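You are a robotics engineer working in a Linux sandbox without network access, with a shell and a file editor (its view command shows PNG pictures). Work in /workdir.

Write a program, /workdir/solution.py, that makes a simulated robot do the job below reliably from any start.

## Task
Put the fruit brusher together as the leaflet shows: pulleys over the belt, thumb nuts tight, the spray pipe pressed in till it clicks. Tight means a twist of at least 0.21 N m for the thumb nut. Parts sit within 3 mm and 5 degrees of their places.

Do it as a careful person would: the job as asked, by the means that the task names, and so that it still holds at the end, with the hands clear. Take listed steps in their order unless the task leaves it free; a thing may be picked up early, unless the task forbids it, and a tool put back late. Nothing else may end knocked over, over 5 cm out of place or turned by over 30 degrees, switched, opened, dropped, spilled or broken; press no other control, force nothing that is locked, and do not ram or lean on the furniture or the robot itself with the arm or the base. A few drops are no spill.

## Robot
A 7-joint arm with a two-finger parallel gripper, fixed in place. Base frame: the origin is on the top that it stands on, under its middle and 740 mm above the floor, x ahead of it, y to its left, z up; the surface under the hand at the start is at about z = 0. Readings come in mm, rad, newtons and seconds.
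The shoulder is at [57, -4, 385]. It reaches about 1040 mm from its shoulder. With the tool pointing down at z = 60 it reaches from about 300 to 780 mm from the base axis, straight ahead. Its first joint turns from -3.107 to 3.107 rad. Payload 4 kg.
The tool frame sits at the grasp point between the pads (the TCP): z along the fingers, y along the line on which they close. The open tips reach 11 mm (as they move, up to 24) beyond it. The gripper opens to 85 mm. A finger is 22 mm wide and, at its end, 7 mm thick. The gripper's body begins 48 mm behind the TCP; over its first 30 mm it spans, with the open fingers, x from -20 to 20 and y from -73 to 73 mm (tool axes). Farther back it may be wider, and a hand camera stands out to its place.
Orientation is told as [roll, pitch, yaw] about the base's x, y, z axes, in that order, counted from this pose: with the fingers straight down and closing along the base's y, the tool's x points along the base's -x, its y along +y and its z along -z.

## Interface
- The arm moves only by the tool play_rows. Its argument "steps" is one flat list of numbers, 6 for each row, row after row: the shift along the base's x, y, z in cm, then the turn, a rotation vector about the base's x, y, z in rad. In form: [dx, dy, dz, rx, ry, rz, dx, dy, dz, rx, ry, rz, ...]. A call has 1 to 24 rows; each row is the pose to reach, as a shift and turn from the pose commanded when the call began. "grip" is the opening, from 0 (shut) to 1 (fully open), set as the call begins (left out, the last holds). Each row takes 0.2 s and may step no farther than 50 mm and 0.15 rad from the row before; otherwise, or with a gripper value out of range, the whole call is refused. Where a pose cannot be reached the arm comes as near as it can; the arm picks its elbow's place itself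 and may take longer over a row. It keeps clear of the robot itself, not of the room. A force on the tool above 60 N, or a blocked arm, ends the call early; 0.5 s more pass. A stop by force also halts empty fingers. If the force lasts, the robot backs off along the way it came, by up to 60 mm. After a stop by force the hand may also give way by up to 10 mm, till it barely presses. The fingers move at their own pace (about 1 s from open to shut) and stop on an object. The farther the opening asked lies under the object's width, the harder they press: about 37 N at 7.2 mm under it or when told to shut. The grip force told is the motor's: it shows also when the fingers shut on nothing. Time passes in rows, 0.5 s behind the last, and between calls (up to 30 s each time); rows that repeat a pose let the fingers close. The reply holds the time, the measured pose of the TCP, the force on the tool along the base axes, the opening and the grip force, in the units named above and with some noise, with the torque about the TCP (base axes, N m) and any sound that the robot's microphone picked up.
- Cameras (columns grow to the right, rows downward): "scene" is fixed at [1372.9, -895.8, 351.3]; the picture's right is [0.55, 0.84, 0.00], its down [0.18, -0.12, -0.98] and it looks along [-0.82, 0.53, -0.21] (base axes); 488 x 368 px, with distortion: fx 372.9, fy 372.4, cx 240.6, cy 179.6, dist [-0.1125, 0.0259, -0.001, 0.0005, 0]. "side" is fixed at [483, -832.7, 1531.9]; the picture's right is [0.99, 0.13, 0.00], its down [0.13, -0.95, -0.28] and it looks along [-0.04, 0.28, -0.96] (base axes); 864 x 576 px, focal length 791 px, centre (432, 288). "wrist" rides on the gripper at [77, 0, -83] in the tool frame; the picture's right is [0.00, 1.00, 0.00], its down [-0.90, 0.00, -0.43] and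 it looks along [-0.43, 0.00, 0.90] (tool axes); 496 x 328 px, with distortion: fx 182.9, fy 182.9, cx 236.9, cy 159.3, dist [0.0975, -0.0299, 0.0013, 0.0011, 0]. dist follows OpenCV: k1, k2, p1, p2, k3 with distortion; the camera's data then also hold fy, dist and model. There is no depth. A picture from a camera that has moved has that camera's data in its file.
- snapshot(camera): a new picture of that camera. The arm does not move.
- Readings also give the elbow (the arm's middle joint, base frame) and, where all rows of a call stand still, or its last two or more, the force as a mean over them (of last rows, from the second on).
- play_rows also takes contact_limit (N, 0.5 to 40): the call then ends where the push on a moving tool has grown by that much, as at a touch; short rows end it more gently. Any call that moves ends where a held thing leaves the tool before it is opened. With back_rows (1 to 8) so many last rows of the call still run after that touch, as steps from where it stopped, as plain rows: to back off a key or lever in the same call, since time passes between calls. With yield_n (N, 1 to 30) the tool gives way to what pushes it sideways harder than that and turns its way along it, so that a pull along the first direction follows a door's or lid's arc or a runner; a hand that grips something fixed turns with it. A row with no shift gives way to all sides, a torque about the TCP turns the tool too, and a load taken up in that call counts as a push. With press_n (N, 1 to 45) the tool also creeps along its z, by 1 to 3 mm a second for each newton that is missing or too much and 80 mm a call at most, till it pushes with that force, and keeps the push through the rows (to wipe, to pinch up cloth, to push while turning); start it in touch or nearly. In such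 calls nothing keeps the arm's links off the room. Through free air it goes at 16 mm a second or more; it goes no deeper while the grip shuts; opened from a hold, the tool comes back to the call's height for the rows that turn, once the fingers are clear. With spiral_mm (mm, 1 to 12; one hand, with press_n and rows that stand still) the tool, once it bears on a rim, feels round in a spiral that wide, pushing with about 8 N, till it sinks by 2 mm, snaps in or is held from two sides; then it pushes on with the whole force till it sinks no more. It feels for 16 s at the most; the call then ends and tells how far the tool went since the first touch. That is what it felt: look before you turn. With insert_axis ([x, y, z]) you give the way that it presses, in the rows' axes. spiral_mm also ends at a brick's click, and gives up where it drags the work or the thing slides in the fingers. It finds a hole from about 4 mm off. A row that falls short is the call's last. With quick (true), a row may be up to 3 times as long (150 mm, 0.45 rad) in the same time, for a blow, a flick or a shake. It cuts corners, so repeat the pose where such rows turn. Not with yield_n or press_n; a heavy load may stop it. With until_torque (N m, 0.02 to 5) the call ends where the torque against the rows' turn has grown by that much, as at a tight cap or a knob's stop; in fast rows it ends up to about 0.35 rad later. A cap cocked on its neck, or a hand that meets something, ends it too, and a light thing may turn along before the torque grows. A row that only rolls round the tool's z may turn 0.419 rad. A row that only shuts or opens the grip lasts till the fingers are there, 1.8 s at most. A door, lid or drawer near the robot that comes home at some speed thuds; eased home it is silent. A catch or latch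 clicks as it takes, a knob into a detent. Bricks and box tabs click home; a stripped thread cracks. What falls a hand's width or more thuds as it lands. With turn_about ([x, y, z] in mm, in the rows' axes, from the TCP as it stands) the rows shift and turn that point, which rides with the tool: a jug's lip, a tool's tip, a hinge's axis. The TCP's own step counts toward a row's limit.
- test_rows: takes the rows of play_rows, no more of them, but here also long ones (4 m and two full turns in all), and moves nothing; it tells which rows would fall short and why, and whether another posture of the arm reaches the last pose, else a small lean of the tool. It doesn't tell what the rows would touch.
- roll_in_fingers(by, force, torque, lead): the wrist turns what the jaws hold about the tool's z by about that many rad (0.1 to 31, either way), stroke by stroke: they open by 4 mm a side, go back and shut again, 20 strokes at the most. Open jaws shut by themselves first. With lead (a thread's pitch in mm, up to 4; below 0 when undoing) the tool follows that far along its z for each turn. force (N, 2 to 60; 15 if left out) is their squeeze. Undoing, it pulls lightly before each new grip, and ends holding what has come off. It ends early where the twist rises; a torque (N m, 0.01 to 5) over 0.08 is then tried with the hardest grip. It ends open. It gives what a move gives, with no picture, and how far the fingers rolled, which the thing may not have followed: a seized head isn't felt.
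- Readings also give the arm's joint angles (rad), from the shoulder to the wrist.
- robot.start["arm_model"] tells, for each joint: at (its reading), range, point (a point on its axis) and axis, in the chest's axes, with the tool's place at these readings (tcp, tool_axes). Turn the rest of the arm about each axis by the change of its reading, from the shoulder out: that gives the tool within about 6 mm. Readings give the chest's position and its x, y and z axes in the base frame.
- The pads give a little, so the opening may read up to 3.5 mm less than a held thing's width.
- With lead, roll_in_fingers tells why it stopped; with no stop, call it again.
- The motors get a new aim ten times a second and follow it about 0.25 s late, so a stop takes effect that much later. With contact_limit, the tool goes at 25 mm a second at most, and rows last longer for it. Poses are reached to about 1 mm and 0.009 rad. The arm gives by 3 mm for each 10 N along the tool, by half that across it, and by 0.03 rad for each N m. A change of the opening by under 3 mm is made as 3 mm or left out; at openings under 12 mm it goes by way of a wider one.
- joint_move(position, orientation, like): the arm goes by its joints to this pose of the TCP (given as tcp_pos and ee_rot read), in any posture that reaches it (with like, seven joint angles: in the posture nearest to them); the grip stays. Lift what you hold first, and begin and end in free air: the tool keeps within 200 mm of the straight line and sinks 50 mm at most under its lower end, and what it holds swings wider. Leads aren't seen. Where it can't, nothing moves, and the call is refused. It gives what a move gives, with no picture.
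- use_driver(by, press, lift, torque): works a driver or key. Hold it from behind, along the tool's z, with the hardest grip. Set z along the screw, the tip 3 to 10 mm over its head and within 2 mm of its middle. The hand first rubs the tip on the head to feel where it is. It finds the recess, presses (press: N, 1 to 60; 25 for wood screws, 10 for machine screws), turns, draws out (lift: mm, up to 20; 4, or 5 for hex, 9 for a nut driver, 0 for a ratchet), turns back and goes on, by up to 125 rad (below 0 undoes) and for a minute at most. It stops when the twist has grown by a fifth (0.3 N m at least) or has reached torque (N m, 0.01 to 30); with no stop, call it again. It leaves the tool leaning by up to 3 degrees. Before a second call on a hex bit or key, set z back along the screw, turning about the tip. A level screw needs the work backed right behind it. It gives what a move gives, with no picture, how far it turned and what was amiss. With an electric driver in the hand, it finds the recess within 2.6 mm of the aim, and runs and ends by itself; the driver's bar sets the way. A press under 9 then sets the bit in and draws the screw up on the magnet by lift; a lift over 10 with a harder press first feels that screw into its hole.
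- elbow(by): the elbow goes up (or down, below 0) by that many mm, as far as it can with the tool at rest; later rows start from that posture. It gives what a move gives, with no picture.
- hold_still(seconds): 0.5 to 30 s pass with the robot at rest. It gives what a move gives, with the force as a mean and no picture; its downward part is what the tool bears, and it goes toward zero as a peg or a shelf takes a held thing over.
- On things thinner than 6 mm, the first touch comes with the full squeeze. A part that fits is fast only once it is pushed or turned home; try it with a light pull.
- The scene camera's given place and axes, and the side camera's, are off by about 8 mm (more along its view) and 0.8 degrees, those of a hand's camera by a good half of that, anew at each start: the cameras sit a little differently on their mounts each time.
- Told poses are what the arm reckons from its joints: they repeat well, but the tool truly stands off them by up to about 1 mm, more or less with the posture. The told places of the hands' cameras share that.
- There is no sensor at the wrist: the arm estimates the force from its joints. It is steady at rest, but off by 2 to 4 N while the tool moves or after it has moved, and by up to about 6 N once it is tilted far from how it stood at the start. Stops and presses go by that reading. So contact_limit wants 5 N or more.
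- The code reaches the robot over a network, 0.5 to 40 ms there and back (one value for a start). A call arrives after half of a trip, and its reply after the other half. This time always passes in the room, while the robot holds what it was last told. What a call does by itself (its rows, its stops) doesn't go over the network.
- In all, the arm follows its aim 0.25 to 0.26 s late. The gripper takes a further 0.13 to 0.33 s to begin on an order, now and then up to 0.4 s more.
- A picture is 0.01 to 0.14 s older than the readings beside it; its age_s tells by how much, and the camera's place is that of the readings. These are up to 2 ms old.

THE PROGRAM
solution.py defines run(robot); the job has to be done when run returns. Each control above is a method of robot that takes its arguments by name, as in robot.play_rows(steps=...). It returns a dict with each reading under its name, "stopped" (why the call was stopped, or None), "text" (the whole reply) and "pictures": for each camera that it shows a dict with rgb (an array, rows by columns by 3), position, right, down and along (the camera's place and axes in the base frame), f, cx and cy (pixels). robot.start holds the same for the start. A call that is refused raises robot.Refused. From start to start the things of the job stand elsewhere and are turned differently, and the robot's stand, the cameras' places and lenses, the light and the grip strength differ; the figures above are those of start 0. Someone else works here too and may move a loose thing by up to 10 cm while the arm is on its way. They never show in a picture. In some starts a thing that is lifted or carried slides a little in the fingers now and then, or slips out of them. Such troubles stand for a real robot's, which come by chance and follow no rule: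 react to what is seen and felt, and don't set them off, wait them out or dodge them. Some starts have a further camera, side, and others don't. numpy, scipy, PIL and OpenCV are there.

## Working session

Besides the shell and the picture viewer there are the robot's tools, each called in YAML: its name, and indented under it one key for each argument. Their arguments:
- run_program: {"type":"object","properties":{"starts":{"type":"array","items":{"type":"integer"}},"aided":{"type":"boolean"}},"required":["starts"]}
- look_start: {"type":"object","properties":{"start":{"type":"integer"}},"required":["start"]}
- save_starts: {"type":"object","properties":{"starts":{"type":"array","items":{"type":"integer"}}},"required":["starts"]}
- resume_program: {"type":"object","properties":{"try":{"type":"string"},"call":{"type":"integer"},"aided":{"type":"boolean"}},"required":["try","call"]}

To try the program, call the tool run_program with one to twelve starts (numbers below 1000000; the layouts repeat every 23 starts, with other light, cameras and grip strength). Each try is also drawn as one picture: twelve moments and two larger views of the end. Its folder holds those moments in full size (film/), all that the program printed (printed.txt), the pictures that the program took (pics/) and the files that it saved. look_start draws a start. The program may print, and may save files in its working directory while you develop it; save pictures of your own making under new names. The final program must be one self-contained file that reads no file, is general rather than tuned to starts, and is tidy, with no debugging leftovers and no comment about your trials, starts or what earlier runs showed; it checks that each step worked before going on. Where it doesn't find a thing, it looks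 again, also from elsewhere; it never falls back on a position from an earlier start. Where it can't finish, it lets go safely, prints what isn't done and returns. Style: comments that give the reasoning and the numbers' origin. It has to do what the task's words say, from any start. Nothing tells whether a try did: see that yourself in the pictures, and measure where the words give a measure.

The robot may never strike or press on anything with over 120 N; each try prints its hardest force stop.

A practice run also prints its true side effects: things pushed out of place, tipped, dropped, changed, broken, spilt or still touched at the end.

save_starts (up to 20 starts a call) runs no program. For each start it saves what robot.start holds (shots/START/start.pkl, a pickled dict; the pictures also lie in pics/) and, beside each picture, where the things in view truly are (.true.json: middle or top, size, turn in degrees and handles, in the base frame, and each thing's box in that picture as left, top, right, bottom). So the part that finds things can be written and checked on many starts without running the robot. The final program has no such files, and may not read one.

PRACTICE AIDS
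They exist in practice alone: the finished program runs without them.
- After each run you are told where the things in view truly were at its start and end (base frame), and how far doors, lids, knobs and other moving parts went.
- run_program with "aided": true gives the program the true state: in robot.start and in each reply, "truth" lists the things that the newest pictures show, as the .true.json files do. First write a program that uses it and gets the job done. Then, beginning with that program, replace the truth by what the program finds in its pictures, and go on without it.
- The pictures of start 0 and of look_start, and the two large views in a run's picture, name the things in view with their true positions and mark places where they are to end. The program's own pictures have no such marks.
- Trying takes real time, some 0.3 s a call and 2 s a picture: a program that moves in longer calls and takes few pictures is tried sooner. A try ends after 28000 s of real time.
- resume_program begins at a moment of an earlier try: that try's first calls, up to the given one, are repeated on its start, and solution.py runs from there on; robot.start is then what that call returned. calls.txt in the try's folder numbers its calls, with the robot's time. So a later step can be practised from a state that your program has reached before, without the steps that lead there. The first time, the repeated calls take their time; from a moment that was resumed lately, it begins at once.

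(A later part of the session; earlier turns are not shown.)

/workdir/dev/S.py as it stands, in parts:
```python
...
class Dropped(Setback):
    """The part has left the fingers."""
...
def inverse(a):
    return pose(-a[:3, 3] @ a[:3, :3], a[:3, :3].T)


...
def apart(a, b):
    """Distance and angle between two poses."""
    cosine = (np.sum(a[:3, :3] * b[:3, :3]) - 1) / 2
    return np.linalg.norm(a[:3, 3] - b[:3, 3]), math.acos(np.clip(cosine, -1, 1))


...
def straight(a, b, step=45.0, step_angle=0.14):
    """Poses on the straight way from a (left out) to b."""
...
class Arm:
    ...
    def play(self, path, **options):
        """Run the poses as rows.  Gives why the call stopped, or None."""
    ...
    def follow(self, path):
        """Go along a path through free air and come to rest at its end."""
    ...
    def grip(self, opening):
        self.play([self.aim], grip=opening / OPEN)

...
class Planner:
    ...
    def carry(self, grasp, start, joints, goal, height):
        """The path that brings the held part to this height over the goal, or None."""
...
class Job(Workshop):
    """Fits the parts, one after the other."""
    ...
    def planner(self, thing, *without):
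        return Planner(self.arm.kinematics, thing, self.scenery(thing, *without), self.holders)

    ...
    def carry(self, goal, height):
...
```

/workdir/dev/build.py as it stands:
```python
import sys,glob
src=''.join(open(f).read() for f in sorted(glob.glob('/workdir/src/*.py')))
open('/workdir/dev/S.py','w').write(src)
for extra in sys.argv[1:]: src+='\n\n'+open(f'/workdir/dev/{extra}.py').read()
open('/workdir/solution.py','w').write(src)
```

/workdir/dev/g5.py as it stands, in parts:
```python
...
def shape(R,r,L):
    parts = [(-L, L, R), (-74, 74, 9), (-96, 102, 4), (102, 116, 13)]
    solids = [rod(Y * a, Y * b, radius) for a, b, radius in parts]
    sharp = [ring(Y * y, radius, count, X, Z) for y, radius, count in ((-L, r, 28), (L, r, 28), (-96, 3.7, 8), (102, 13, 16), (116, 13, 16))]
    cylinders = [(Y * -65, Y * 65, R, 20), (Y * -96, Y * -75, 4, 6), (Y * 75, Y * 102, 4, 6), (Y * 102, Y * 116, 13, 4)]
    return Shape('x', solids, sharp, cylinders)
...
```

```bash
cd /workdir/dev; cat > r_drop.py <<'EOF'
# development: let parts fall over the frame, to practise the recovery
_carry = Job.carry
DROP = {}
def _carry2(self, goal, height):
    g = self.held; kind = 'roller' if 'roller' in g.thing.shape.name else g.thing.shape.name
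    if not DROP:
        DROP['rng'] = rng = np.random.default_rng(int(np.asarray(self.robot.start['pictures']['wrist']['rgb']).sum()))
        DROP.update({'bearing block': rng.integers(3, 9), 'roller': rng.integers(1, 5), 'clamp bar': rng.integers(1, 3), 'thumb nut': rng.integers(1, 3), 'spray pipe': 1})
    if apart(goal, self.frame)[0] < 230 and goal[2, 3] > 40:
        DROP[kind] -= 1
        if DROP[kind] == 0:
            path = self.planner(g.thing).carry(g, self.arm.aim, self.arm.joints, goal, height)
            if path:
                d = max(1, DROP['rng'].uniform(-25, 130))
                path = [t for a, b in zip([self.arm.aim] + path, path) for t in straight(a, b, 20)]
                ds = np.array([np.linalg.norm(((t @ inverse(g.grip))[:3, 3] - goal[:3, 3])[:2]) for t in path])
                k = len(path) - 1 if d == 1 else int(np.argmax(ds < d))
                self.arm.follow(path[:k + 1])
                log('FORCED DROP', kind, rel(self.frame, self.arm.tool @ inverse(g.grip)))
                self.arm.grip(min(85, g.width + 16)); self.arm.play([self.arm.aim] * 3); self.arm.grip(0)
                raise Dropped('forced')
    return _carry(self, goal, height)
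Job.carry = _carry2
EOF
(timeout 570 python mock.py 0 8 > m0.txt 2>&1 &  timeout 570 python mock.py 8 16 > m1.txt 2>&1; wait); cat m0.txt m1.txt | cut -c1-420
```

```text
L 12: be318/0>0 be349/0>0 be436/0>0 be437/0>0 be446/0>0 be595/0>0 BE160/39>39k be335/0>0 BE263/26>26k be343/0>0 br728/10>0 sp660/0>35 sp796/20>30 br863/33>33 cl509/0>0 cl668/0>0 th717/0>0 TH771/13>13 th658/0>0 sp372/25>25 The fruit brusher is put toget | sim 832 cpu 21 ease 1 [1.75 1.45 0.83 2.29 0.73 1.6  2.76]
L 14: be579/0>0 be600/26>26 be641/0>0 be646/0>0 be731/13>13 be736/13>13 BE642/0>0 be556/0>0 SLIDE [ 0. 60.] 60 BE941/50>50 be644/0>0 SLIDE [-52. -30.] -60 sp279/0>0 sp353/0>35 br270/10>35 br308/0>35 cl668/0>0 CL866/39>39 cl651/0>0 th493/0>0 th514/0>0 sp817/25>25 The fruit brusher is put toget | sim 881 cpu 30 ease 5 [2.1  1.71 1.61 2.44 2.4  1.73 2.99]
L 0: be508/0>0 be577/0>0 be619/0>0 be668/0>0 be714/0>0 be780/13>13 BE817/26>26k be657/0>0 SLIDE [30.  0.] 20 BE891/39>39 be658/0>0 SLIDE [-28.  10.] -20 sp308/0>0 sp382/0>35 br296/0>35 br339/0>35 cl658/0>0 CL829/26>26 cl657/0>0 th490/0>0 th595/0>0 sp779/33>33 The fruit brusher is put toget | sim 860 cpu 22 ease 2 [1.77 1.55 0.78 2.36 1.94 1.7  2.42]
L 1: be608/0>0 be671/0>0 be685/0>0 be717/13>13 be727/13>13 be736/13>13 be769/13>13 BE613/13>13 be623/0>0 sp305/0>0 sp342/0>35 br314/0>35 br315/0>35 cl608/0>0 CL807/26>26 cl660/0>0 th502/0>0 th701/0>0 sp870/33>33 The fruit brusher is put toget | sim 817 cpu 24 ease 2 [1.47 1.45 1.15 2.34 2.8  1.63 2.8 ]
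L 2: be367/0>0 be548/0>0 be561/0>0 be607/0>0 be609/0>0 be628/0>0 BE771/13>13 be652/0>0 SLIDE [30. 90.] 0 BE892/39>39 be654/0>0 SLIDE [-30. -90.] 0 br327/0>0 br328/0>35 sp318/0>35 sp352/0>35 cl584/0>0 cl726/0>0 th480/0>0 TH174/26>26 th506/0>0 sp786/25>25 The fruit brusher is put toget | sim 872 cpu 25 ease 2 [1.07 1.51 0.63 2.38 0.86 1.84 2.31]
L 9: be223/13>13 be328/0>0 be334/0>0 be339/0>0 be374/0>0 be445/0>0 be561/13>13 BE261/13>13 be336/0>0 sp621/0>0 br696/10>35 sp770/20>30 br845/30>30 cl504/0>0 cl678/0>0 th381/0>0 th695/0>0 sp420/25>25 The fruit brusher is put toget | sim 799 cpu 23 ease 1 [1.74 1.42 0.65 2.42 2.09 1.59 2.06]
L 15: be646/0>0 be678/0>0 be713/13>13 be725/13>13 be730/13>13 BE782/13>13 be659/0>0 BE937/50>50k be680/0>0 SLIDE [  0. -90.] -40 BE956/58>58k be486/0>0 SLIDE [-58.  69.] 40 sp295/0>0 sp327/0>35 br302/0>35 br309/0>35 cl602/0>0 CL799/26>26 cl652/0>0 th516/0>0 th528/0>0 sp880/33>33 The fruit brusher is put toget | sim 884 cpu 29 ease 3 [1.4  1.77 1.13 2.37 1.21 1.77 2.6 ]
L 18: be406/0>0 be508/0>0 be557/0>0 be621/0>0 be713/13>13 be747/13>13 be767/13>13 BE942/50>50 be655/0>0 br280/0>0 br281/0>35 sp269/10>35 sp311/0>30 cl570/0>0 cl675/0>0 th460/0>0 th585/0>0 sp783/25>25 The fruit brusher is put toget | sim 790 cpu 18 ease 2 [2.01 1.68 1.08 2.44 1.33 1.81 2.57]
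L 20: be580/0>0 be594/0>0 be628/0>0 be634/0>0 be639/0>0 be686/0>0 be715/13>13 BE885/39>39k be643/0>0 br214/15>15 br290/0>35 sp211/15>33 sp243/10>35 cl560/0>0 cl768/13>13 th402/0>0 th469/0>0 sp772/25>25 The fruit brusher is put toget | sim 797 cpu 48 ease 1 [1.27 1.52 0.62 2.42 1.04 1.96 2.67]
L 21: be542/0>0 be590/0>0 be658/0>0 be658/13>13 be670/0>0 BE827/39>39 be660/0>0 BE885/39>39 be652/0>0 SLIDE [-30.   0.] 0 BE895/39>39k be652/0>0 SLIDE [30.  0.] 0 sp269/15>15 sp311/0>35 br278/0>35 br275/10>35 cl624/0>0 CL815/26>26 cl673/0>0 th573/0>0 th632/0>0 sp775/33>33 The fruit brusher is put toget | sim 872 cpu 76 ease 2 [1.33 1.61 0.82 2.42 2.18 1.42 2.2 ]
L 10: be421/0>0 be561/0>0 be649/0>0 be666/0>0 be666/0>0 be728/13>13 be805/26>26 BE884/39>39k be660/0>0 sp263/10>0 sp343/0>35 br295/0>35 br251/20>35 cl624/0>0 cl737/13>13 th448/0>0 th487/0>0 sp894/33>33 The fruit brusher is put toget | sim 789 cpu 78 ease 2 [0.84 1.53 1.32 2.44 2.01 1.75 2.5 ]
L 11: be430/0>0 be529/0>0 be660/0>0 be676/0>0 be716/13>13 be762/13>13 BE558/0>0 be590/0>0 BE781/13>13 be653/0>0 br263/10>0 br272/10>35 sp255/20>35 sp307/0>30 cl552/0>0 cl776/13>13 th404/0>0 th636/0>0 sp837/33>33 The fruit brusher is put toget | sim 800 cpu 46 ease 1 [2.18 1.54 0.59 2.42 0.87 1.84 1.77]
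L 13: be453/0>0 be565/0>0 be634/0>0 be704/13>13 be709/13>13 be716/13>13 be747/13>13 BE849/26>26 be655/0>0 sp301/0>0 sp385/0>35 br282/0>35 br336/0>35 cl598/0>0 CL791/26>26 cl658/0>0 th485/0>0 th537/0>0 sp760/33>33 The fruit brusher is put toget | sim 800 cpu 22 ease 1 [1.65 1.48 0.7  2.42 1.9  1.36 2.24]
L 16: be453/0>0 be548/0>0 be557/0>0 be564/0>0 be634/0>0 be640/0>0 be648/0>0 BE790/26>26 be654/13>13 br214/15>15 sp214/15>33 sp241/20>35 br239/15>33 cl434/0>0 cl662/0>0 th368/0>0 th424/0>0 sp736/33>33 The fruit brusher is put toget | sim 788 cpu 33 ease 1 [1.03 1.36 0.82 2.39 1.49 1.64 2.53]
L 17: be523/0>0 be579/0>0 be606/0>0 be641/0>0 be643/0>0 be663/0>0 BE360/0>0 be517/0>0 BE733/13>13 be657/0>0 br230/15>15 br278/0>35 sp240/20>35 sp243/20>35 cl587/0>0 cl778/13>13 th410/0>0 th574/0>0 sp782/25>25 The fruit brusher is put toget | sim 812 cpu 55 ease 1 [1.52 1.54 0.75 2.42 1.06 1.89 2.35]
L 19: be509/0>0 be612/0>0 be649/0>0 be668/0>0 be686/0>0 be699/13>13 be716/13>13 BE830/39>39 be659/0>0 sp268/10>0 br238/20>35 sp236/15>33 br253/10>35 cl522/0>0 cl696/0>0 th385/0>0 th509/0>0 sp781/33>33 The fruit brusher is put toget | sim 791 cpu 36 ease 1 [1.72 1.57 0.95 2.43 1.9  1.91 2.4 ]
```

```bash
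cd /workdir/dev; python build.py rec r_drop
```

```text
(no output)
```

run_program:
  starts: [311,317,319,308,321,302,303,306]
  aided: true

```text
start 311: the program ran to its end; ended at 1178 s after 643 calls; force stops 0; side effects: none; picture: runs/019_start311/film.png
truly, at the start (base frame, mm): bearing block middle [199.0, 425.0, 15.0], turned -153.0 degrees; bearing block middle [248.0, 295.0, 15.0], turned -175.0 degrees; bearing block middle [127.0, 433.0, 15.0], turned 0.0 degrees; bearing block middle [201.0, 286.0, 15.0], turned 143.0 degrees; bearing block middle [-31.0, 425.0, 15.0], turned 164.0 degrees; bearing block middle [152.0, 119.0, 15.0], turned 150.0 degrees; bearing block middle [417.0, 477.0, 15.0], turned 86.0 degrees; bearing block middle [-30.0, 240.0, 15.0], turned 18.0 degrees; brush roller middle [727.0, 284.0, 33.0], turned 178.0 degrees; brush roller middle [883.0, 278.0, 33.0], turned 178.0 degrees; sponge roller middle [650.0, 287.0, 33.0], turned 178.0 degrees; sponge roller middle [805.0, 281.0, 33.0], turned 178.0 degrees; clamp bar middle [446.0, 545.0, 8.0], turned 165.0 degrees; clamp bar middle [206.0, 488.0, 8.0], turned -177.0 degrees; thumb nut middle [676.0, 472.0, 12.0], turned 124.0 degrees; thumb nut middle [592.0, 481.0, 12.0], turned -67.0 degrees
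truly, at the end (base frame, mm): bearing block middle [353.0, 250.0, 60.0], turned -180.0 degrees; bearing block middle [469.0, 250.0, 60.0], turned 180.0 degrees; bearing block middle [411.0, 250.0, 60.0], turned 0.0 degrees; bearing block middle [527.0, 250.0, 60.0], turned 0.0 degrees; bearing block middle [353.0, 420.0, 60.0], turned 0.0 degrees; bearing block middle [470.0, 420.0, 60.0], turned 180.0 degrees; bearing block middle [528.0, 420.0, 60.0], turned 0.0 degrees; bearing block middle [411.0, 420.0, 60.0], turned 180.0 degrees; brush roller middle [470.0, 325.0, 65.0], turned 180.0 degrees; brush roller middle [527.0, 325.0, 65.0], turned 180.0 degrees; sponge roller middle [411.0, 325.0, 65.0], turned -180.0 degrees; sponge roller middle [354.0, 325.0, 65.0], turned -180.0 degrees; clamp bar middle [440.0, 420.0, 83.0], turned 180.0 degrees; clamp bar middle [441.0, 250.0, 83.0], turned 180.0 degrees; thumb nut middle [440.0, 420.0, 102.0], turned 86.0 degrees; thumb nut middle [448.0, 456.0, 13.0], turned -23.0 degrees
Stopped: a thumb nut is not where it was
Not fitted: spray pipe (1 of 1), thumb nut (1 of 2)

start 317: the program ran to its end; ended at 1023 s after 671 calls; force stops 0; side effects: none; picture: runs/019_start317/film.png
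truly, at the start (base frame, mm): bearing block middle [756.0, -280.0, 15.0], turned 142.0 degrees; bearing block middle [936.0, -399.0, 15.0], turned -11.0 degrees; bearing block middle [613.0, -73.0, 15.0], turned 156.0 degrees; bearing block middle [563.0, -68.0, 15.0], turned 38.0 degrees; bearing block middle [664.0, -146.0, 15.0], turned 3.0 degrees; bearing block middle [756.0, -330.0, 15.0], turned -57.0 degrees; bearing block middle [742.0, -222.0, 15.0], turned -41.0 degrees; bearing block middle [459.0, -79.0, 15.0], turned 91.0 degrees; brush roller middle [154.0, -253.0, 33.0], turned 4.0 degrees; brush roller middle [-2.0, -263.0, 33.0], turned 4.0 degrees; sponge roller middle [232.0, -248.0, 33.0], turned 4.0 degrees; sponge roller middle [76.0, -258.0, 33.0], turned 4.0 degrees; clamp bar middle [406.0, -453.0, 8.0], turned 4.0 degrees; clamp bar middle [633.0, -358.0, 8.0], turned 71.0 degrees; thumb nut middle [492.0, -395.0, 12.0], turned 140.0 degrees; thumb nut middle [135.0, -453.0, 12.0], turned 68.0 degrees
truly, at the end (base frame, mm): bearing block middle [672.0, -114.0, 10.0], turned -22.0 degrees; bearing block middle [431.0, -320.0, 60.0], turned 0.0 degrees; bearing block middle [431.0, -150.0, 60.0], turned 180.0 degrees; bearing block middle [489.0, -150.0, 60.0], turned 0.0 degrees; bearing block middle [373.0, -150.0, 60.0], turned 0.0 degrees; bearing block middle [489.0, -321.0, 60.0], turned 0.0 degrees; bearing block middle [547.0, -320.0, 60.0], turned 0.0 degrees; bearing block middle [547.0, -150.0, 60.0], turned -180.0 degrees; brush roller middle [154.0, -253.0, 33.0], turned 4.0 degrees; brush roller middle [-2.0, -263.0, 33.0], turned 4.0 degrees; sponge roller middle [232.0, -248.0, 33.0], turned 4.0 degrees; sponge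 roller middle [76.0, -258.0, 33.0], turned 4.0 degrees; clamp bar middle [406.0, -453.0, 8.0], turned 4.0 degrees; clamp bar middle [633.0, -358.0, 8.0], turned 71.0 degrees; thumb nut middle [492.0, -395.0, 12.0], turned 140.0 degrees; thumb nut middle [135.0, -453.0, 12.0], turned 68.0 degrees
Stopped: it takes too many moves
Not fitted: brush roller (2 of 2), sponge roller (2 of 2), spray pipe (1 of 1), clamp bar (2 of 2), thumb nut (2 of 2), bearing block (1 of 8)
Not done: the pipe's stand is not back in its place

start 319: the program ran to its end; ended at 1409 s after 696 calls; force stops 0; side effects: none; picture: runs/019_start319/film.png
truly, at the start (base frame, mm): bearing block middle [637.0, -68.0, 15.0], turned 37.0 degrees; bearing block middle [602.0, 245.0, 15.0], turned -125.0 degrees; bearing block middle [719.0, 287.0, 15.0], turned 49.0 degrees; bearing block middle [559.0, 400.0, 15.0], turned -4.0 degrees; bearing block middle [839.0, 441.0, 15.0], turned 17.0 degrees; bearing block middle [710.0, 222.0, 15.0], turned 141.0 degrees; bearing block middle [650.0, 233.0, 15.0], turned 67.0 degrees; bearing block middle [610.0, 305.0, 15.0], turned -30.0 degrees; brush roller middle [220.0, -122.0, 33.0], turned 67.0 degrees; brush roller middle [159.0, -266.0, 33.0], turned 67.0 degrees; sponge roller middle [251.0, -51.0, 33.0], turned 67.0 degrees; sponge roller middle [190.0, -194.0, 33.0], turned 67.0 degrees; clamp bar middle [621.0, -16.0, 8.0], turned 47.0 degrees; clamp bar middle [822.0, 136.0, 8.0], turned 25.0 degrees; thumb nut middle [479.0, -209.0, 12.0], turned 93.0 degrees; thumb nut middle [374.0, -253.0, 12.0], turned -173.0 degrees
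truly, at the end (base frame, mm): bearing block middle [492.0, 210.0, 60.0], turned 45.0 degrees; bearing block middle [452.0, 169.0, 60.0], turned -135.0 degrees; bearing block middle [531.0, 8.0, 60.0], turned 46.0 degrees; bearing block middle [613.0, 90.0, 60.0], turned 45.0 degrees; bearing block middle [490.0, -33.0, 60.0], turned 45.0 degrees; bearing block middle [572.0, 49.0, 60.0], turned -135.0 degrees; bearing block middle [369.0, 87.0, 60.0], turned 45.0 degrees; bearing block middle [411.0, 128.0, 60.0], turned 45.0 degrees; brush roller middle [422.0, 34.0, 65.0], turned 45.0 degrees; brush roller middle [463.0, 76.0, 65.0], turned 45.0 degrees; sponge roller middle [504.0, 116.0, 65.0], turned -135.0 degrees; sponge roller middle [546.0, 157.0, 65.0], turned 45.0 degrees; clamp bar middle [431.0, 149.0, 83.0], turned 45.0 degrees; clamp bar middle [551.0, 29.0, 83.0], turned 45.0 degrees; thumb nut middle [552.0, 28.0, 102.0], turned 86.0 degrees; thumb nut middle [431.0, 148.0, 102.0], turned -50.0 degrees
Stopped: no spray pipe can be found and reached
Not fitted: spray pipe (1 of 1)

start 308: the program ran to its end; ended at 698 s after 381 calls; force stops 4, the hardest at 69 N; side effects: none; picture: runs/019_start308/film.png
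truly, at the start (base frame, mm): bearing block middle [412.0, 434.0, 15.0], turned -180.0 degrees; bearing block middle [168.0, 317.0, 15.0], turned -97.0 degrees; bearing block middle [-88.0, 421.0, 15.0], turned -147.0 degrees; bearing block middle [221.0, 339.0, 15.0], turned 159.0 degrees; bearing block middle [219.0, 206.0, 15.0], turned -114.0 degrees; bearing block middle [223.0, 149.0, 15.0], turned 178.0 degrees; bearing block middle [124.0, 333.0, 15.0], turned 117.0 degrees; bearing block middle [55.0, 328.0, 15.0], turned -47.0 degrees; brush roller middle [706.0, 265.0, 33.0], turned -165.0 degrees; brush roller middle [857.0, 305.0, 33.0], turned -165.0 degrees; sponge roller middle [630.0, 245.0, 33.0], turned -165.0 degrees; sponge roller middle [781.0, 285.0, 33.0], turned -165.0 degrees; clamp bar middle [490.0, 526.0, 8.0], turned 4.0 degrees; clamp bar middle [196.0, 487.0, 8.0], turned -173.0 degrees; thumb nut middle [427.0, 106.0, 12.0], turned -161.0 degrees; thumb nut middle [587.0, 455.0, 12.0], turned -56.0 degrees
truly, at the end (base frame, mm): bearing block middle [361.0, 370.0, 60.0], turned -180.0 degrees; bearing block middle [361.0, 200.0, 60.0], turned -180.0 degrees; bearing block middle [419.0, 370.0, 60.0], turned 0.0 degrees; bearing block middle [303.0, 200.0, 60.0], turned -180.0 degrees; bearing block middle [303.0, 370.0, 60.0], turned 0.0 degrees; bearing block middle [477.0, 200.0, 60.0], turned 179.0 degrees; bearing block middle [477.0, 370.0, 60.0], turned 3.0 degrees; bearing block middle [419.0, 200.0, 60.0], turned 180.0 degrees; brush roller middle [490.0, 273.0, 73.0], turned -169.0 degrees; brush roller middle [419.0, 275.0, 65.0], turned 180.0 degrees; sponge roller middle [361.0, 275.0, 65.0], turned -180.0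 degrees; sponge roller middle [303.0, 275.0, 65.0], turned -180.0 degrees; clamp bar middle [490.0, 526.0, 8.0], turned 4.0 degrees; clamp bar middle [196.0, 487.0, 8.0], turned -173.0 degrees; thumb nut middle [427.0, 106.0, 12.0], turned -161.0 degrees; thumb nut middle [587.0, 455.0, 12.0], turned -56.0 degrees
Stopped: a brush roller could not be put down
Not fitted: brush roller (2 of 2), spray pipe (1 of 1), clamp bar (2 of 2), thumb nut (2 of 2)

start 321: the program ran to its end; ended at 997 s after 617 calls; force stops 0; side effects: none; picture: runs/019_start321/film.png
truly, at the start (base frame, mm): bearing block middle [440.0, 241.0, 15.0], turned -178.0 degrees; bearing block middle [642.0, 142.0, 15.0], turned 16.0 degrees; bearing block middle [581.0, 110.0, 15.0], turned -171.0 degrees; bearing block middle [556.0, 320.0, 15.0], turned -25.0 degrees; bearing block middle [490.0, 261.0, 15.0], turned -155.0 degrees; bearing block middle [672.0, 107.0, 15.0], turned -122.0 degrees; bearing block middle [399.0, 211.0, 15.0], turned -108.0 degrees; bearing block middle [331.0, 157.0, 15.0], turned -23.0 degrees; brush roller middle [178.0, -180.0, 33.0], turned 40.0 degrees; brush roller middle [59.0, -281.0, 33.0], turned 40.0 degrees; sponge roller middle [238.0, -130.0, 33.0], turned 40.0 degrees; sponge roller middle [118.0, -231.0, 33.0], turned 40.0 degrees; clamp bar middle [555.0, -84.0, 8.0], turned 62.0 degrees; clamp bar middle [821.0, 332.0, 8.0], turned 160.0 degrees; thumb nut middle [629.0, -121.0, 12.0], turned -74.0 degrees; thumb nut middle [325.0, -375.0, 12.0], turned -89.0 degrees
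truly, at the end (base frame, mm): bearing block middle [570.0, 295.0, 10.0], turned 44.0 degrees; bearing block middle [461.0, -63.0, 60.0], turned 45.0 degrees; bearing block middle [543.0, 19.0, 60.0], turned -135.0 degrees; bearing block middle [501.0, -22.0, 60.0], turned 45.0 degrees; bearing block middle [340.0, 57.0, 60.0], turned -135.0 degrees; bearing block middle [419.0, -104.0, 60.0], turned -135.0 degrees; bearing block middle [381.0, 99.0, 60.0], turned -135.0 degrees; bearing block middle [422.0, 139.0, 60.0], turned 45.0 degrees; brush roller middle [178.0, -180.0, 33.0], turned 40.0 degrees; brush roller middle [59.0, -281.0, 33.0], turned 40.0 degrees; sponge roller middle [238.0, -130.0, 33.0], turned 40.0 degrees; sponge roller middle [118.0, -231.0, 33.0], turned 40.0 degrees; clamp bar middle [555.0, -84.0, 8.0], turned 62.0 degrees; clamp bar middle [821.0, 332.0, 8.0], turned 160.0 degrees; thumb nut middle [629.0, -121.0, 12.0], turned -74.0 degrees; thumb nut middle [325.0, -375.0, 12.0], turned -89.0 degrees
Stopped: it takes too many moves
Not fitted: brush roller (2 of 2), sponge roller (2 of 2), spray pipe (1 of 1), clamp bar (2 of 2), thumb nut (2 of 2), bearing block (1 of 8)
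Not done: the pipe's stand is not back in its place

start 302: the program ran to its end; ended at 1187 s after 596 calls; force stops 0; side effects: none; picture: runs/019_start302/film.png
truly, at the start (base frame, mm): bearing block middle [497.0, 273.0, 15.0], turned 65.0 degrees; bearing block middle [648.0, 206.0, 15.0], turned -19.0 degrees; bearing block middle [735.0, 232.0, 15.0], turned -16.0 degrees; bearing block middle [596.0, -110.0, 15.0], turned -99.0 degrees; bearing block middle [582.0, 349.0, 15.0], turned -116.0 degrees; bearing block middle [600.0, 273.0, 15.0], turned 20.0 degrees; bearing block middle [743.0, 172.0, 15.0], turned 138.0 degrees; bearing block middle [644.0, 103.0, 15.0], turned 170.0 degrees; brush roller middle [219.0, -182.0, 33.0], turned 63.0 degrees; brush roller middle [148.0, -320.0, 33.0], turned 63.0 degrees; sponge roller middle [255.0, -113.0, 33.0], turned 63.0 degrees; sponge roller middle [183.0, -251.0, 33.0], turned 63.0 degrees; clamp bar middle [668.0, -128.0, 8.0], turned -139.0 degrees; clamp bar middle [761.0, 78.0, 8.0], turned 43.0 degrees; thumb nut middle [339.0, 145.0, 12.0], turned 172.0 degrees; thumb nut middle [483.0, -256.0, 12.0], turned -63.0 degrees
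truly, at the end (base frame, mm): bearing block middle [493.0, 140.0, 60.0], turned 45.0 degrees; bearing block middle [613.0, 19.0, 60.0], turned 45.0 degrees; bearing block middle [531.0, -64.0, 60.0], turned 45.0 degrees; bearing block middle [452.0, 99.0, 60.0], turned 45.0 degrees; bearing block middle [490.0, -105.0, 60.0], turned -135.0 degrees; bearing block middle [370.0, 16.0, 60.0], turned 45.0 degrees; bearing block middle [572.0, -23.0, 60.0], turned -135.0 degrees; bearing block middle [410.0, 57.0, 60.0], turned -135.0 degrees; brush roller middle [422.0, -37.0, 65.0], turned 45.0 degrees; brush roller middle [463.0, 4.0, 65.0], turned 45.0 degrees; sponge roller middle [506.0, 44.0, 65.0], turned 45.0 degrees; sponge roller middle [546.0, 86.0, 65.0], turned 45.0 degrees; clamp bar middle [431.0, 79.0, 83.0], turned -135.0 degrees; clamp bar middle [552.0, -42.0, 83.0], turned 45.0 degrees; thumb nut middle [552.0, -43.0, 102.0], turned 132.0 degrees; thumb nut middle [142.0, -36.0, 13.0], turned 151.0 degrees
Stopped: a thumb nut is not where it was
Not fitted: spray pipe (1 of 1), thumb nut (1 of 2)

start 303: the program ran to its end; ended at 1152 s after 686 calls; force stops 0; side effects: none; picture: runs/019_start303/film.png
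truly, at the start (base frame, mm): bearing block middle [634.0, 285.0, 15.0], turned 119.0 degrees; bearing block middle [780.0, 224.0, 15.0], turned -152.0 degrees; bearing block middle [715.0, 284.0, 15.0], turned 18.0 degrees; bearing block middle [720.0, 17.0, 15.0], turned 54.0 degrees; bearing block middle [439.0, 297.0, 15.0], turned 131.0 degrees; bearing block middle [851.0, 144.0, 15.0], turned 110.0 degrees; bearing block middle [681.0, 229.0, 15.0], turned 153.0 degrees; bearing block middle [603.0, 326.0, 15.0], turned 75.0 degrees; brush roller middle [283.0, -113.0, 33.0], turned 51.0 degrees; brush roller middle [184.0, -234.0, 33.0], turned 51.0 degrees; sponge roller middle [333.0, -53.0, 33.0], turned 51.0 degrees; sponge roller middle [233.0, -174.0, 33.0], turned 51.0 degrees; clamp bar middle [542.0, -65.0, 8.0], turned -136.0 degrees; clamp bar middle [743.0, 116.0, 8.0], turned 43.0 degrees; thumb nut middle [520.0, -175.0, 12.0], turned 130.0 degrees; thumb nut middle [411.0, -214.0, 12.0], turned 55.0 degrees
truly, at the end (base frame, mm): bearing block middle [598.0, 322.0, 10.0], turned 132.0 degrees; bearing block middle [572.0, 48.0, 60.0], turned -135.0 degrees; bearing block middle [613.0, 90.0, 60.0], turned 45.0 degrees; bearing block middle [411.0, 127.0, 60.0], turned 45.0 degrees; bearing block middle [492.0, 210.0, 60.0], turned -135.0 degrees; bearing block middle [531.0, 8.0, 60.0], turned -135.0 degrees; bearing block middle [370.0, 87.0, 60.0], turned -135.0 degrees; bearing block middle [451.0, 169.0, 60.0], turned 45.0 degrees; brush roller middle [283.0, -113.0, 33.0], turned 51.0 degrees; brush roller middle [184.0, -234.0, 33.0], turned 51.0 degrees; sponge roller middle [333.0, -53.0, 33.0], turned 51.0 degrees; sponge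 roller middle [233.0, -174.0, 33.0], turned 51.0 degrees; clamp bar middle [542.0, -65.0, 8.0], turned -136.0 degrees; clamp bar middle [743.0, 116.0, 8.0], turned 43.0 degrees; thumb nut middle [520.0, -175.0, 12.0], turned 130.0 degrees; thumb nut middle [411.0, -214.0, 12.0], turned 55.0 degrees
Stopped: it takes too many moves
Not fitted: brush roller (2 of 2), sponge roller (2 of 2), spray pipe (1 of 1), clamp bar (2 of 2), thumb nut (2 of 2), bearing block (1 of 8)
Not done: the pipe's stand is not back in its place

start 306: the program ran to its end; ended at 970 s after 656 calls; force stops 0; side effects: none; picture: runs/019_start306/film.png
truly, at the start (base frame, mm): bearing block middle [735.0, 220.0, 15.0], turned -176.0 degrees; bearing block middle [775.0, 33.0, 15.0], turned 157.0 degrees; bearing block middle [655.0, 368.0, 15.0], turned 15.0 degrees; bearing block middle [503.0, 380.0, 15.0], turned 58.0 degrees; bearing block middle [717.0, 471.0, 15.0], turned -26.0 degrees; bearing block middle [729.0, 374.0, 15.0], turned 168.0 degrees; bearing block middle [426.0, 276.0, 15.0], turned 143.0 degrees; bearing block middle [630.0, 297.0, 15.0], turned 109.0 degrees; brush roller middle [379.0, -93.0, 33.0], turned 40.0 degrees; brush roller middle [260.0, -194.0, 33.0], turned 40.0 degrees; sponge roller middle [438.0, -43.0, 33.0], turned 40.0 degrees; sponge roller middle [320.0, -144.0, 33.0], turned 40.0 degrees; clamp bar middle [637.0, 27.0, 8.0], turned 48.0 degrees; clamp bar middle [848.0, 181.0, 8.0], turned 32.0 degrees; thumb nut middle [394.0, -289.0, 12.0], turned 78.0 degrees; thumb nut middle [546.0, -162.0, 12.0], turned 171.0 degrees
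truly, at the end (base frame, mm): bearing block middle [668.0, -32.0, 10.0], turned 167.0 degrees; bearing block middle [684.0, 160.0, 60.0], turned -135.0 degrees; bearing block middle [440.0, 158.0, 60.0], turned 45.0 degrees; bearing block middle [523.0, 240.0, 60.0], turned 45.0 degrees; bearing block middle [602.0, 79.0, 60.0], turned 45.0 degrees; bearing block middle [643.0, 119.0, 60.0], turned -135.0 degrees; bearing block middle [563.0, 281.0, 60.0], turned -135.0 degrees; bearing block middle [481.0, 199.0, 60.0], turned 45.0 degrees; brush roller middle [379.0, -93.0, 33.0], turned 40.0 degrees; brush roller middle [260.0, -194.0, 33.0], turned 40.0 degrees; sponge roller middle [438.0, -43.0, 33.0], turned 40.0 degrees; sponge roller middle [320.0, -144.0, 33.0], turned 40.0 degrees; clamp bar middle [637.0, 27.0, 8.0], turned 48.0 degrees; clamp bar middle [848.0, 181.0, 8.0], turned 32.0 degrees; thumb nut middle [394.0, -289.0, 12.0], turned 78.0 degrees; thumb nut middle [546.0, -162.0, 12.0], turned 171.0 degrees
Stopped: it takes too many moves
Not fitted: brush roller (2 of 2), sponge roller (2 of 2), spray pipe (1 of 1), clamp bar (2 of 2), thumb nut (2 of 2), bearing block (1 of 8)
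Not done: the pipe's stand is not back in its place
```

```bash
cd /workdir; for s in 321 306; do echo == $s; sed -n '/FORCED/,$p' runs/019_start$s/log.txt | grep -v "frame\|inspect\|insert\|held" | cut -c1-175 | head -34; done
```

```text
== 321
114s c76 v25 FORCED DROP bearing block [ 77.  100.6 137.    0.3   0.2 156.9]
118s c79 v25 SETBACK forced
129s c87 v28   reloc bearing block 0.73 [ 0.   0.1  0.1  0.  -0.1  0. ]
129s c87 v28 PLAN bearing block at [490.6 261.4  15.1] up 1 r504 lean 0>0 w19/37  to [-29.  85.  45.] q3 -0.2
133s c90 v29   reloc bearing block 0.84 [ 0.1  0.2  0.   0.  -0.  -0. ]
151s c101 v31 PLAN bearing block at [580.5 110.7  15.1] up 1 r532 lean 0>0 w19/37  to [ 87. -85.  45.] q3 -0.3
155s c104 v32   reloc bearing block 0.94 [-0.4  0.2  0.1  0.  -0.   0.6]
172s c115 v34 PLAN bearing block at [555.6 320.5  15.2] up 1 r590 lean 0>0 w19/37  to [ 29. -85.  45.] q3 -0.5
176s c118 v35   reloc bearing block 0.01 [ 9.6  0.4 -0.2  0.   0.  12.1]
176s c118 v35 SETBACK a bearing block is not where it was
184s c124 v37 PLAN bearing block at [512.9 249.1  14.9] up 1 r517 lean 0>0 w19/37  to [ 29. -85.  45.] q3 -0.6
193s c128 v38   reloc bearing block 0.98 [-0.2 -0.1  0.2  0.  -0.  -0.3]
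212s c139 v40 PLAN bearing block at [641.4 142.3  15.1] up 1 r599 lean 0>0 w19/37  to [-29. -85.  45.] q3 -0.4
215s c142 v41   reloc bearing block 0.89 [-0.3  0.6 -0.1  0.  -0.  -0.5]
232s c153 v43 PLAN bearing block at [671.6 107.4  15.2] up 1 r621 lean 0>0 w19/37  to [-87. -85.  45.] q3 -0.4
236s c156 v44   reloc bearing block 0.88 [-0.2 -0.7 -0.2 -0.   0.   0.2]
254s c167 v46 PLAN bearing block at [393.3 273.9   9.6] up -0 r431 lean 0>0 w30/48  to ('table', array([430.9, 261.5,   9.5])) q3 -0.4
260s c170 v47   reloc bearing block 0.80 [ 0.9  0.1  0.4 -0.  -1.5 -0. ]
278s c181 v49   reloc bearing block 0.74 [ 0.6  0.1 -0.   0.  -0.4 -0. ]
278s c181 v49 PLAN bearing block at [442.3 251.8   9.6] up -0 r458 lean 0>0 w30/48  to ('table', array([473.1, 303.8,   9.5])) q3 -0.3
282s c184 v50   reloc bearing block 0.73 [-0.1 -0.   0.1  0.  -0.   0. ]
297s c195 v52   reloc bearing block 0.81 [ 0.3 -0.   0.   0.  -0.3 -0. ]
297s c195 v52 PLAN bearing block at [484.6 294.    9.5] up -0 r516 lean 0>0 w30/48  to ('table', array([515.4, 346.1,   9.5])) q3 -0.4
301s c198 v53   reloc bearing block 0.75 [0.3 0.  0.3 0.  0.3 0. ]
316s c209 v55   reloc bearing block 0.73 [-0.4  0.1  0.6  0.  -0.2 -0. ]
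316s c209 v55 PLAN bearing block at [527.  335.6   9.6] up -0 r575 lean 0>0 w30/48  to ('table', array([558.9, 304.8,   9.5])) q3 -0.4
320s c212 v56   reloc bearing block 0.74 [-0.  -0.  -0.2 -0.   0.   0. ]
335s c223 v58   reloc bearing block 0.76 [ 1.   0.   0.1  0.   0.3 -0. ]
338s c225 v58 SLIDE [657.  345.9 100.7] [  0. -30.   0.   0.   0.   0.]
346s c228 v59   reloc spray pipe 0.93 [ 0.2  0.6 -0.6 -0.  -0.   0. ]
356s c235 v60   reloc spray pipe 0.88 [ 0.2  0.9 -2.1  0.   0.2  0.2]
359s c237 v60 SLIDE [637.6 367.5 100.1] [  0. -30.  -0.   0.   0.   0.]
366s c240 v61   reloc spray pipe 0.90 [-0.2  0.2  0.  -0.  -0.  -0.1]
376s c247 v62   reloc spray pipe 0.91 [ 0.8  0.2 -1.1 -0.1 -0.1 -0.1]
== 306
164s c101 v29 FORCED DROP bearing block [150.3 -81.4 113.6  -0.3   0.3 147.1]
164s c102 v29     heard: thud
168s c104 v29 SETBACK forced
180s c112 v32   reloc bearing block 0.84 [ 0.2  0.1 -0.2 -0.  -1.6 -0. ]
180s c112 v32 PLAN bearing block at [774.1  33.5  14.7] up 1 r712 lean 13>13 w19/37  to [ 87. -85.  45.] q3 0.0
183s c115 v33   reloc bearing block 0.87 [-1.1  0.1  0.4  0.  -0.   0.3]
201s c126 v35 PLAN bearing block at [727.7 374.6  15.3] up 1 r763 lean 13>13 w19/37  to [ 29. -85.  45.] q3 -0.2
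205s c129 v36   reloc bearing block 0.89 [-1.1  0.4 -0.3  0.   0.   0.3]
222s c140 v38 PLAN bearing block at [723.2 142.5   9.5] up 0 r678 lean 0>0 w28/41  to ('table', array([700.3,  -0.3,   9.5])) q3 -0.2
228s c143 v39   reloc bearing block 0.74 [-0.4  0.1  0.2  0.  -0.2  0. ]
245s c154 v41   reloc bearing block 0.81 [ 0.1 -0.1  0.7  0.  -0.2  0. ]
245s c154 v41 PLAN bearing block at [710.   11.9   9.4] up -0 r650 lean 0>0 w30/48  to ('table', array([663.8, -45.6,   9.5])) q3 -0.1
250s c157 v42   reloc bearing block 0.77 [-0.2  0.   0.1 -0.   0.1 -0. ]
266s c168 v44   reloc bearing block 0.70 [-0.3 -0.   0.7  0.   0.2  0. ]
266s c168 v44 PLAN bearing block at [667.5 -30.3   9.5] up -0 r608 lean 0>0 w30/48  to ('table', array([707.4,  -3.5,   9.5])) q3 0.1
270s c171 v45   reloc bearing block 0.69 [-0.3  0.1  0.1 -0.  -0.1 -0. ]
285s c182 v47   reloc bearing block 0.74 [-0.5 -0.   0.7  0.   0.1  0. ]
285s c182 v47 PLAN bearing block at [710.3  12.    9.5] up -0 r650 lean 0>0 w30/48  to ('table', array([663.8, -45.6,   9.5])) q3 0.1
288s c185 v48   reloc bearing block 0.72 [ 0.1  0.  -0.3 -0.  -0.1  0. ]
303s c196 v50   reloc bearing block 0.75 [-0.7  0.   0.2  0.   0.1  0. ]
303s c196 v50 PLAN bearing block at [715.7 472.3  15.5] up 1 r802 lean 26>26 w28/46  to ('table', array([583.3, 393.5,   0. ])) q3 0.1
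309s c199 v51   reloc bearing block 1.00 [-1.2  0.8 -0.5  0.   0.   0.1]
325s c210 v53   reloc bearing block 0.75 [-0.1 -0.6  0.1 -0.  -0.   0.1]
325s c210 v53 PLAN bearing block at [583.7 394.   15.1] up 1 r655 lean 0>0 w19/37  to [-29. -85.  45.] q3 -0.4
329s c213 v54   reloc bearing block 0.88 [ 0.8 -1.   0.   0.  -0.   0.2]
349s c226 v56 SLIDE [837.5 442.3 101.1] [-30.   0.   0.   0.   0.   0.]
357s c229 v57   reloc spray pipe 0.92 [-0.6 -1.2 -1.1 -0.  -0.  -0.5]
367s c236 v58   reloc spray pipe 0.88 [ 0.8 -1.9 -2.9 -0.1 -0.2  0.1]
371s c238 v58 SLIDE [818.1 420.8 100. ] [-30.   0.   0.   0.   0.   0.]
378s c241 v59   reloc spray pipe 0.79 [-0.2  0.7 -0.1  0.  -0.   0.2]
388s c248 v60   reloc spray pipe 0.83 [ 0.4  0.2 -0.9  0.2 -0.1  0. ]
392s c250 v60 SLIDE [796.9 400.3  99.9] [-30.   0.   0.   0.   0.   0.]
400s c253 v61   reloc spray pipe 0.88 [ 0.4 -0.1 -0.1 -0.  -0.   0.1]
410s c260 v62   reloc spray pipe 0.83 [-1.1 -0.  -0.6 -0.   0.1 -0.3]
```

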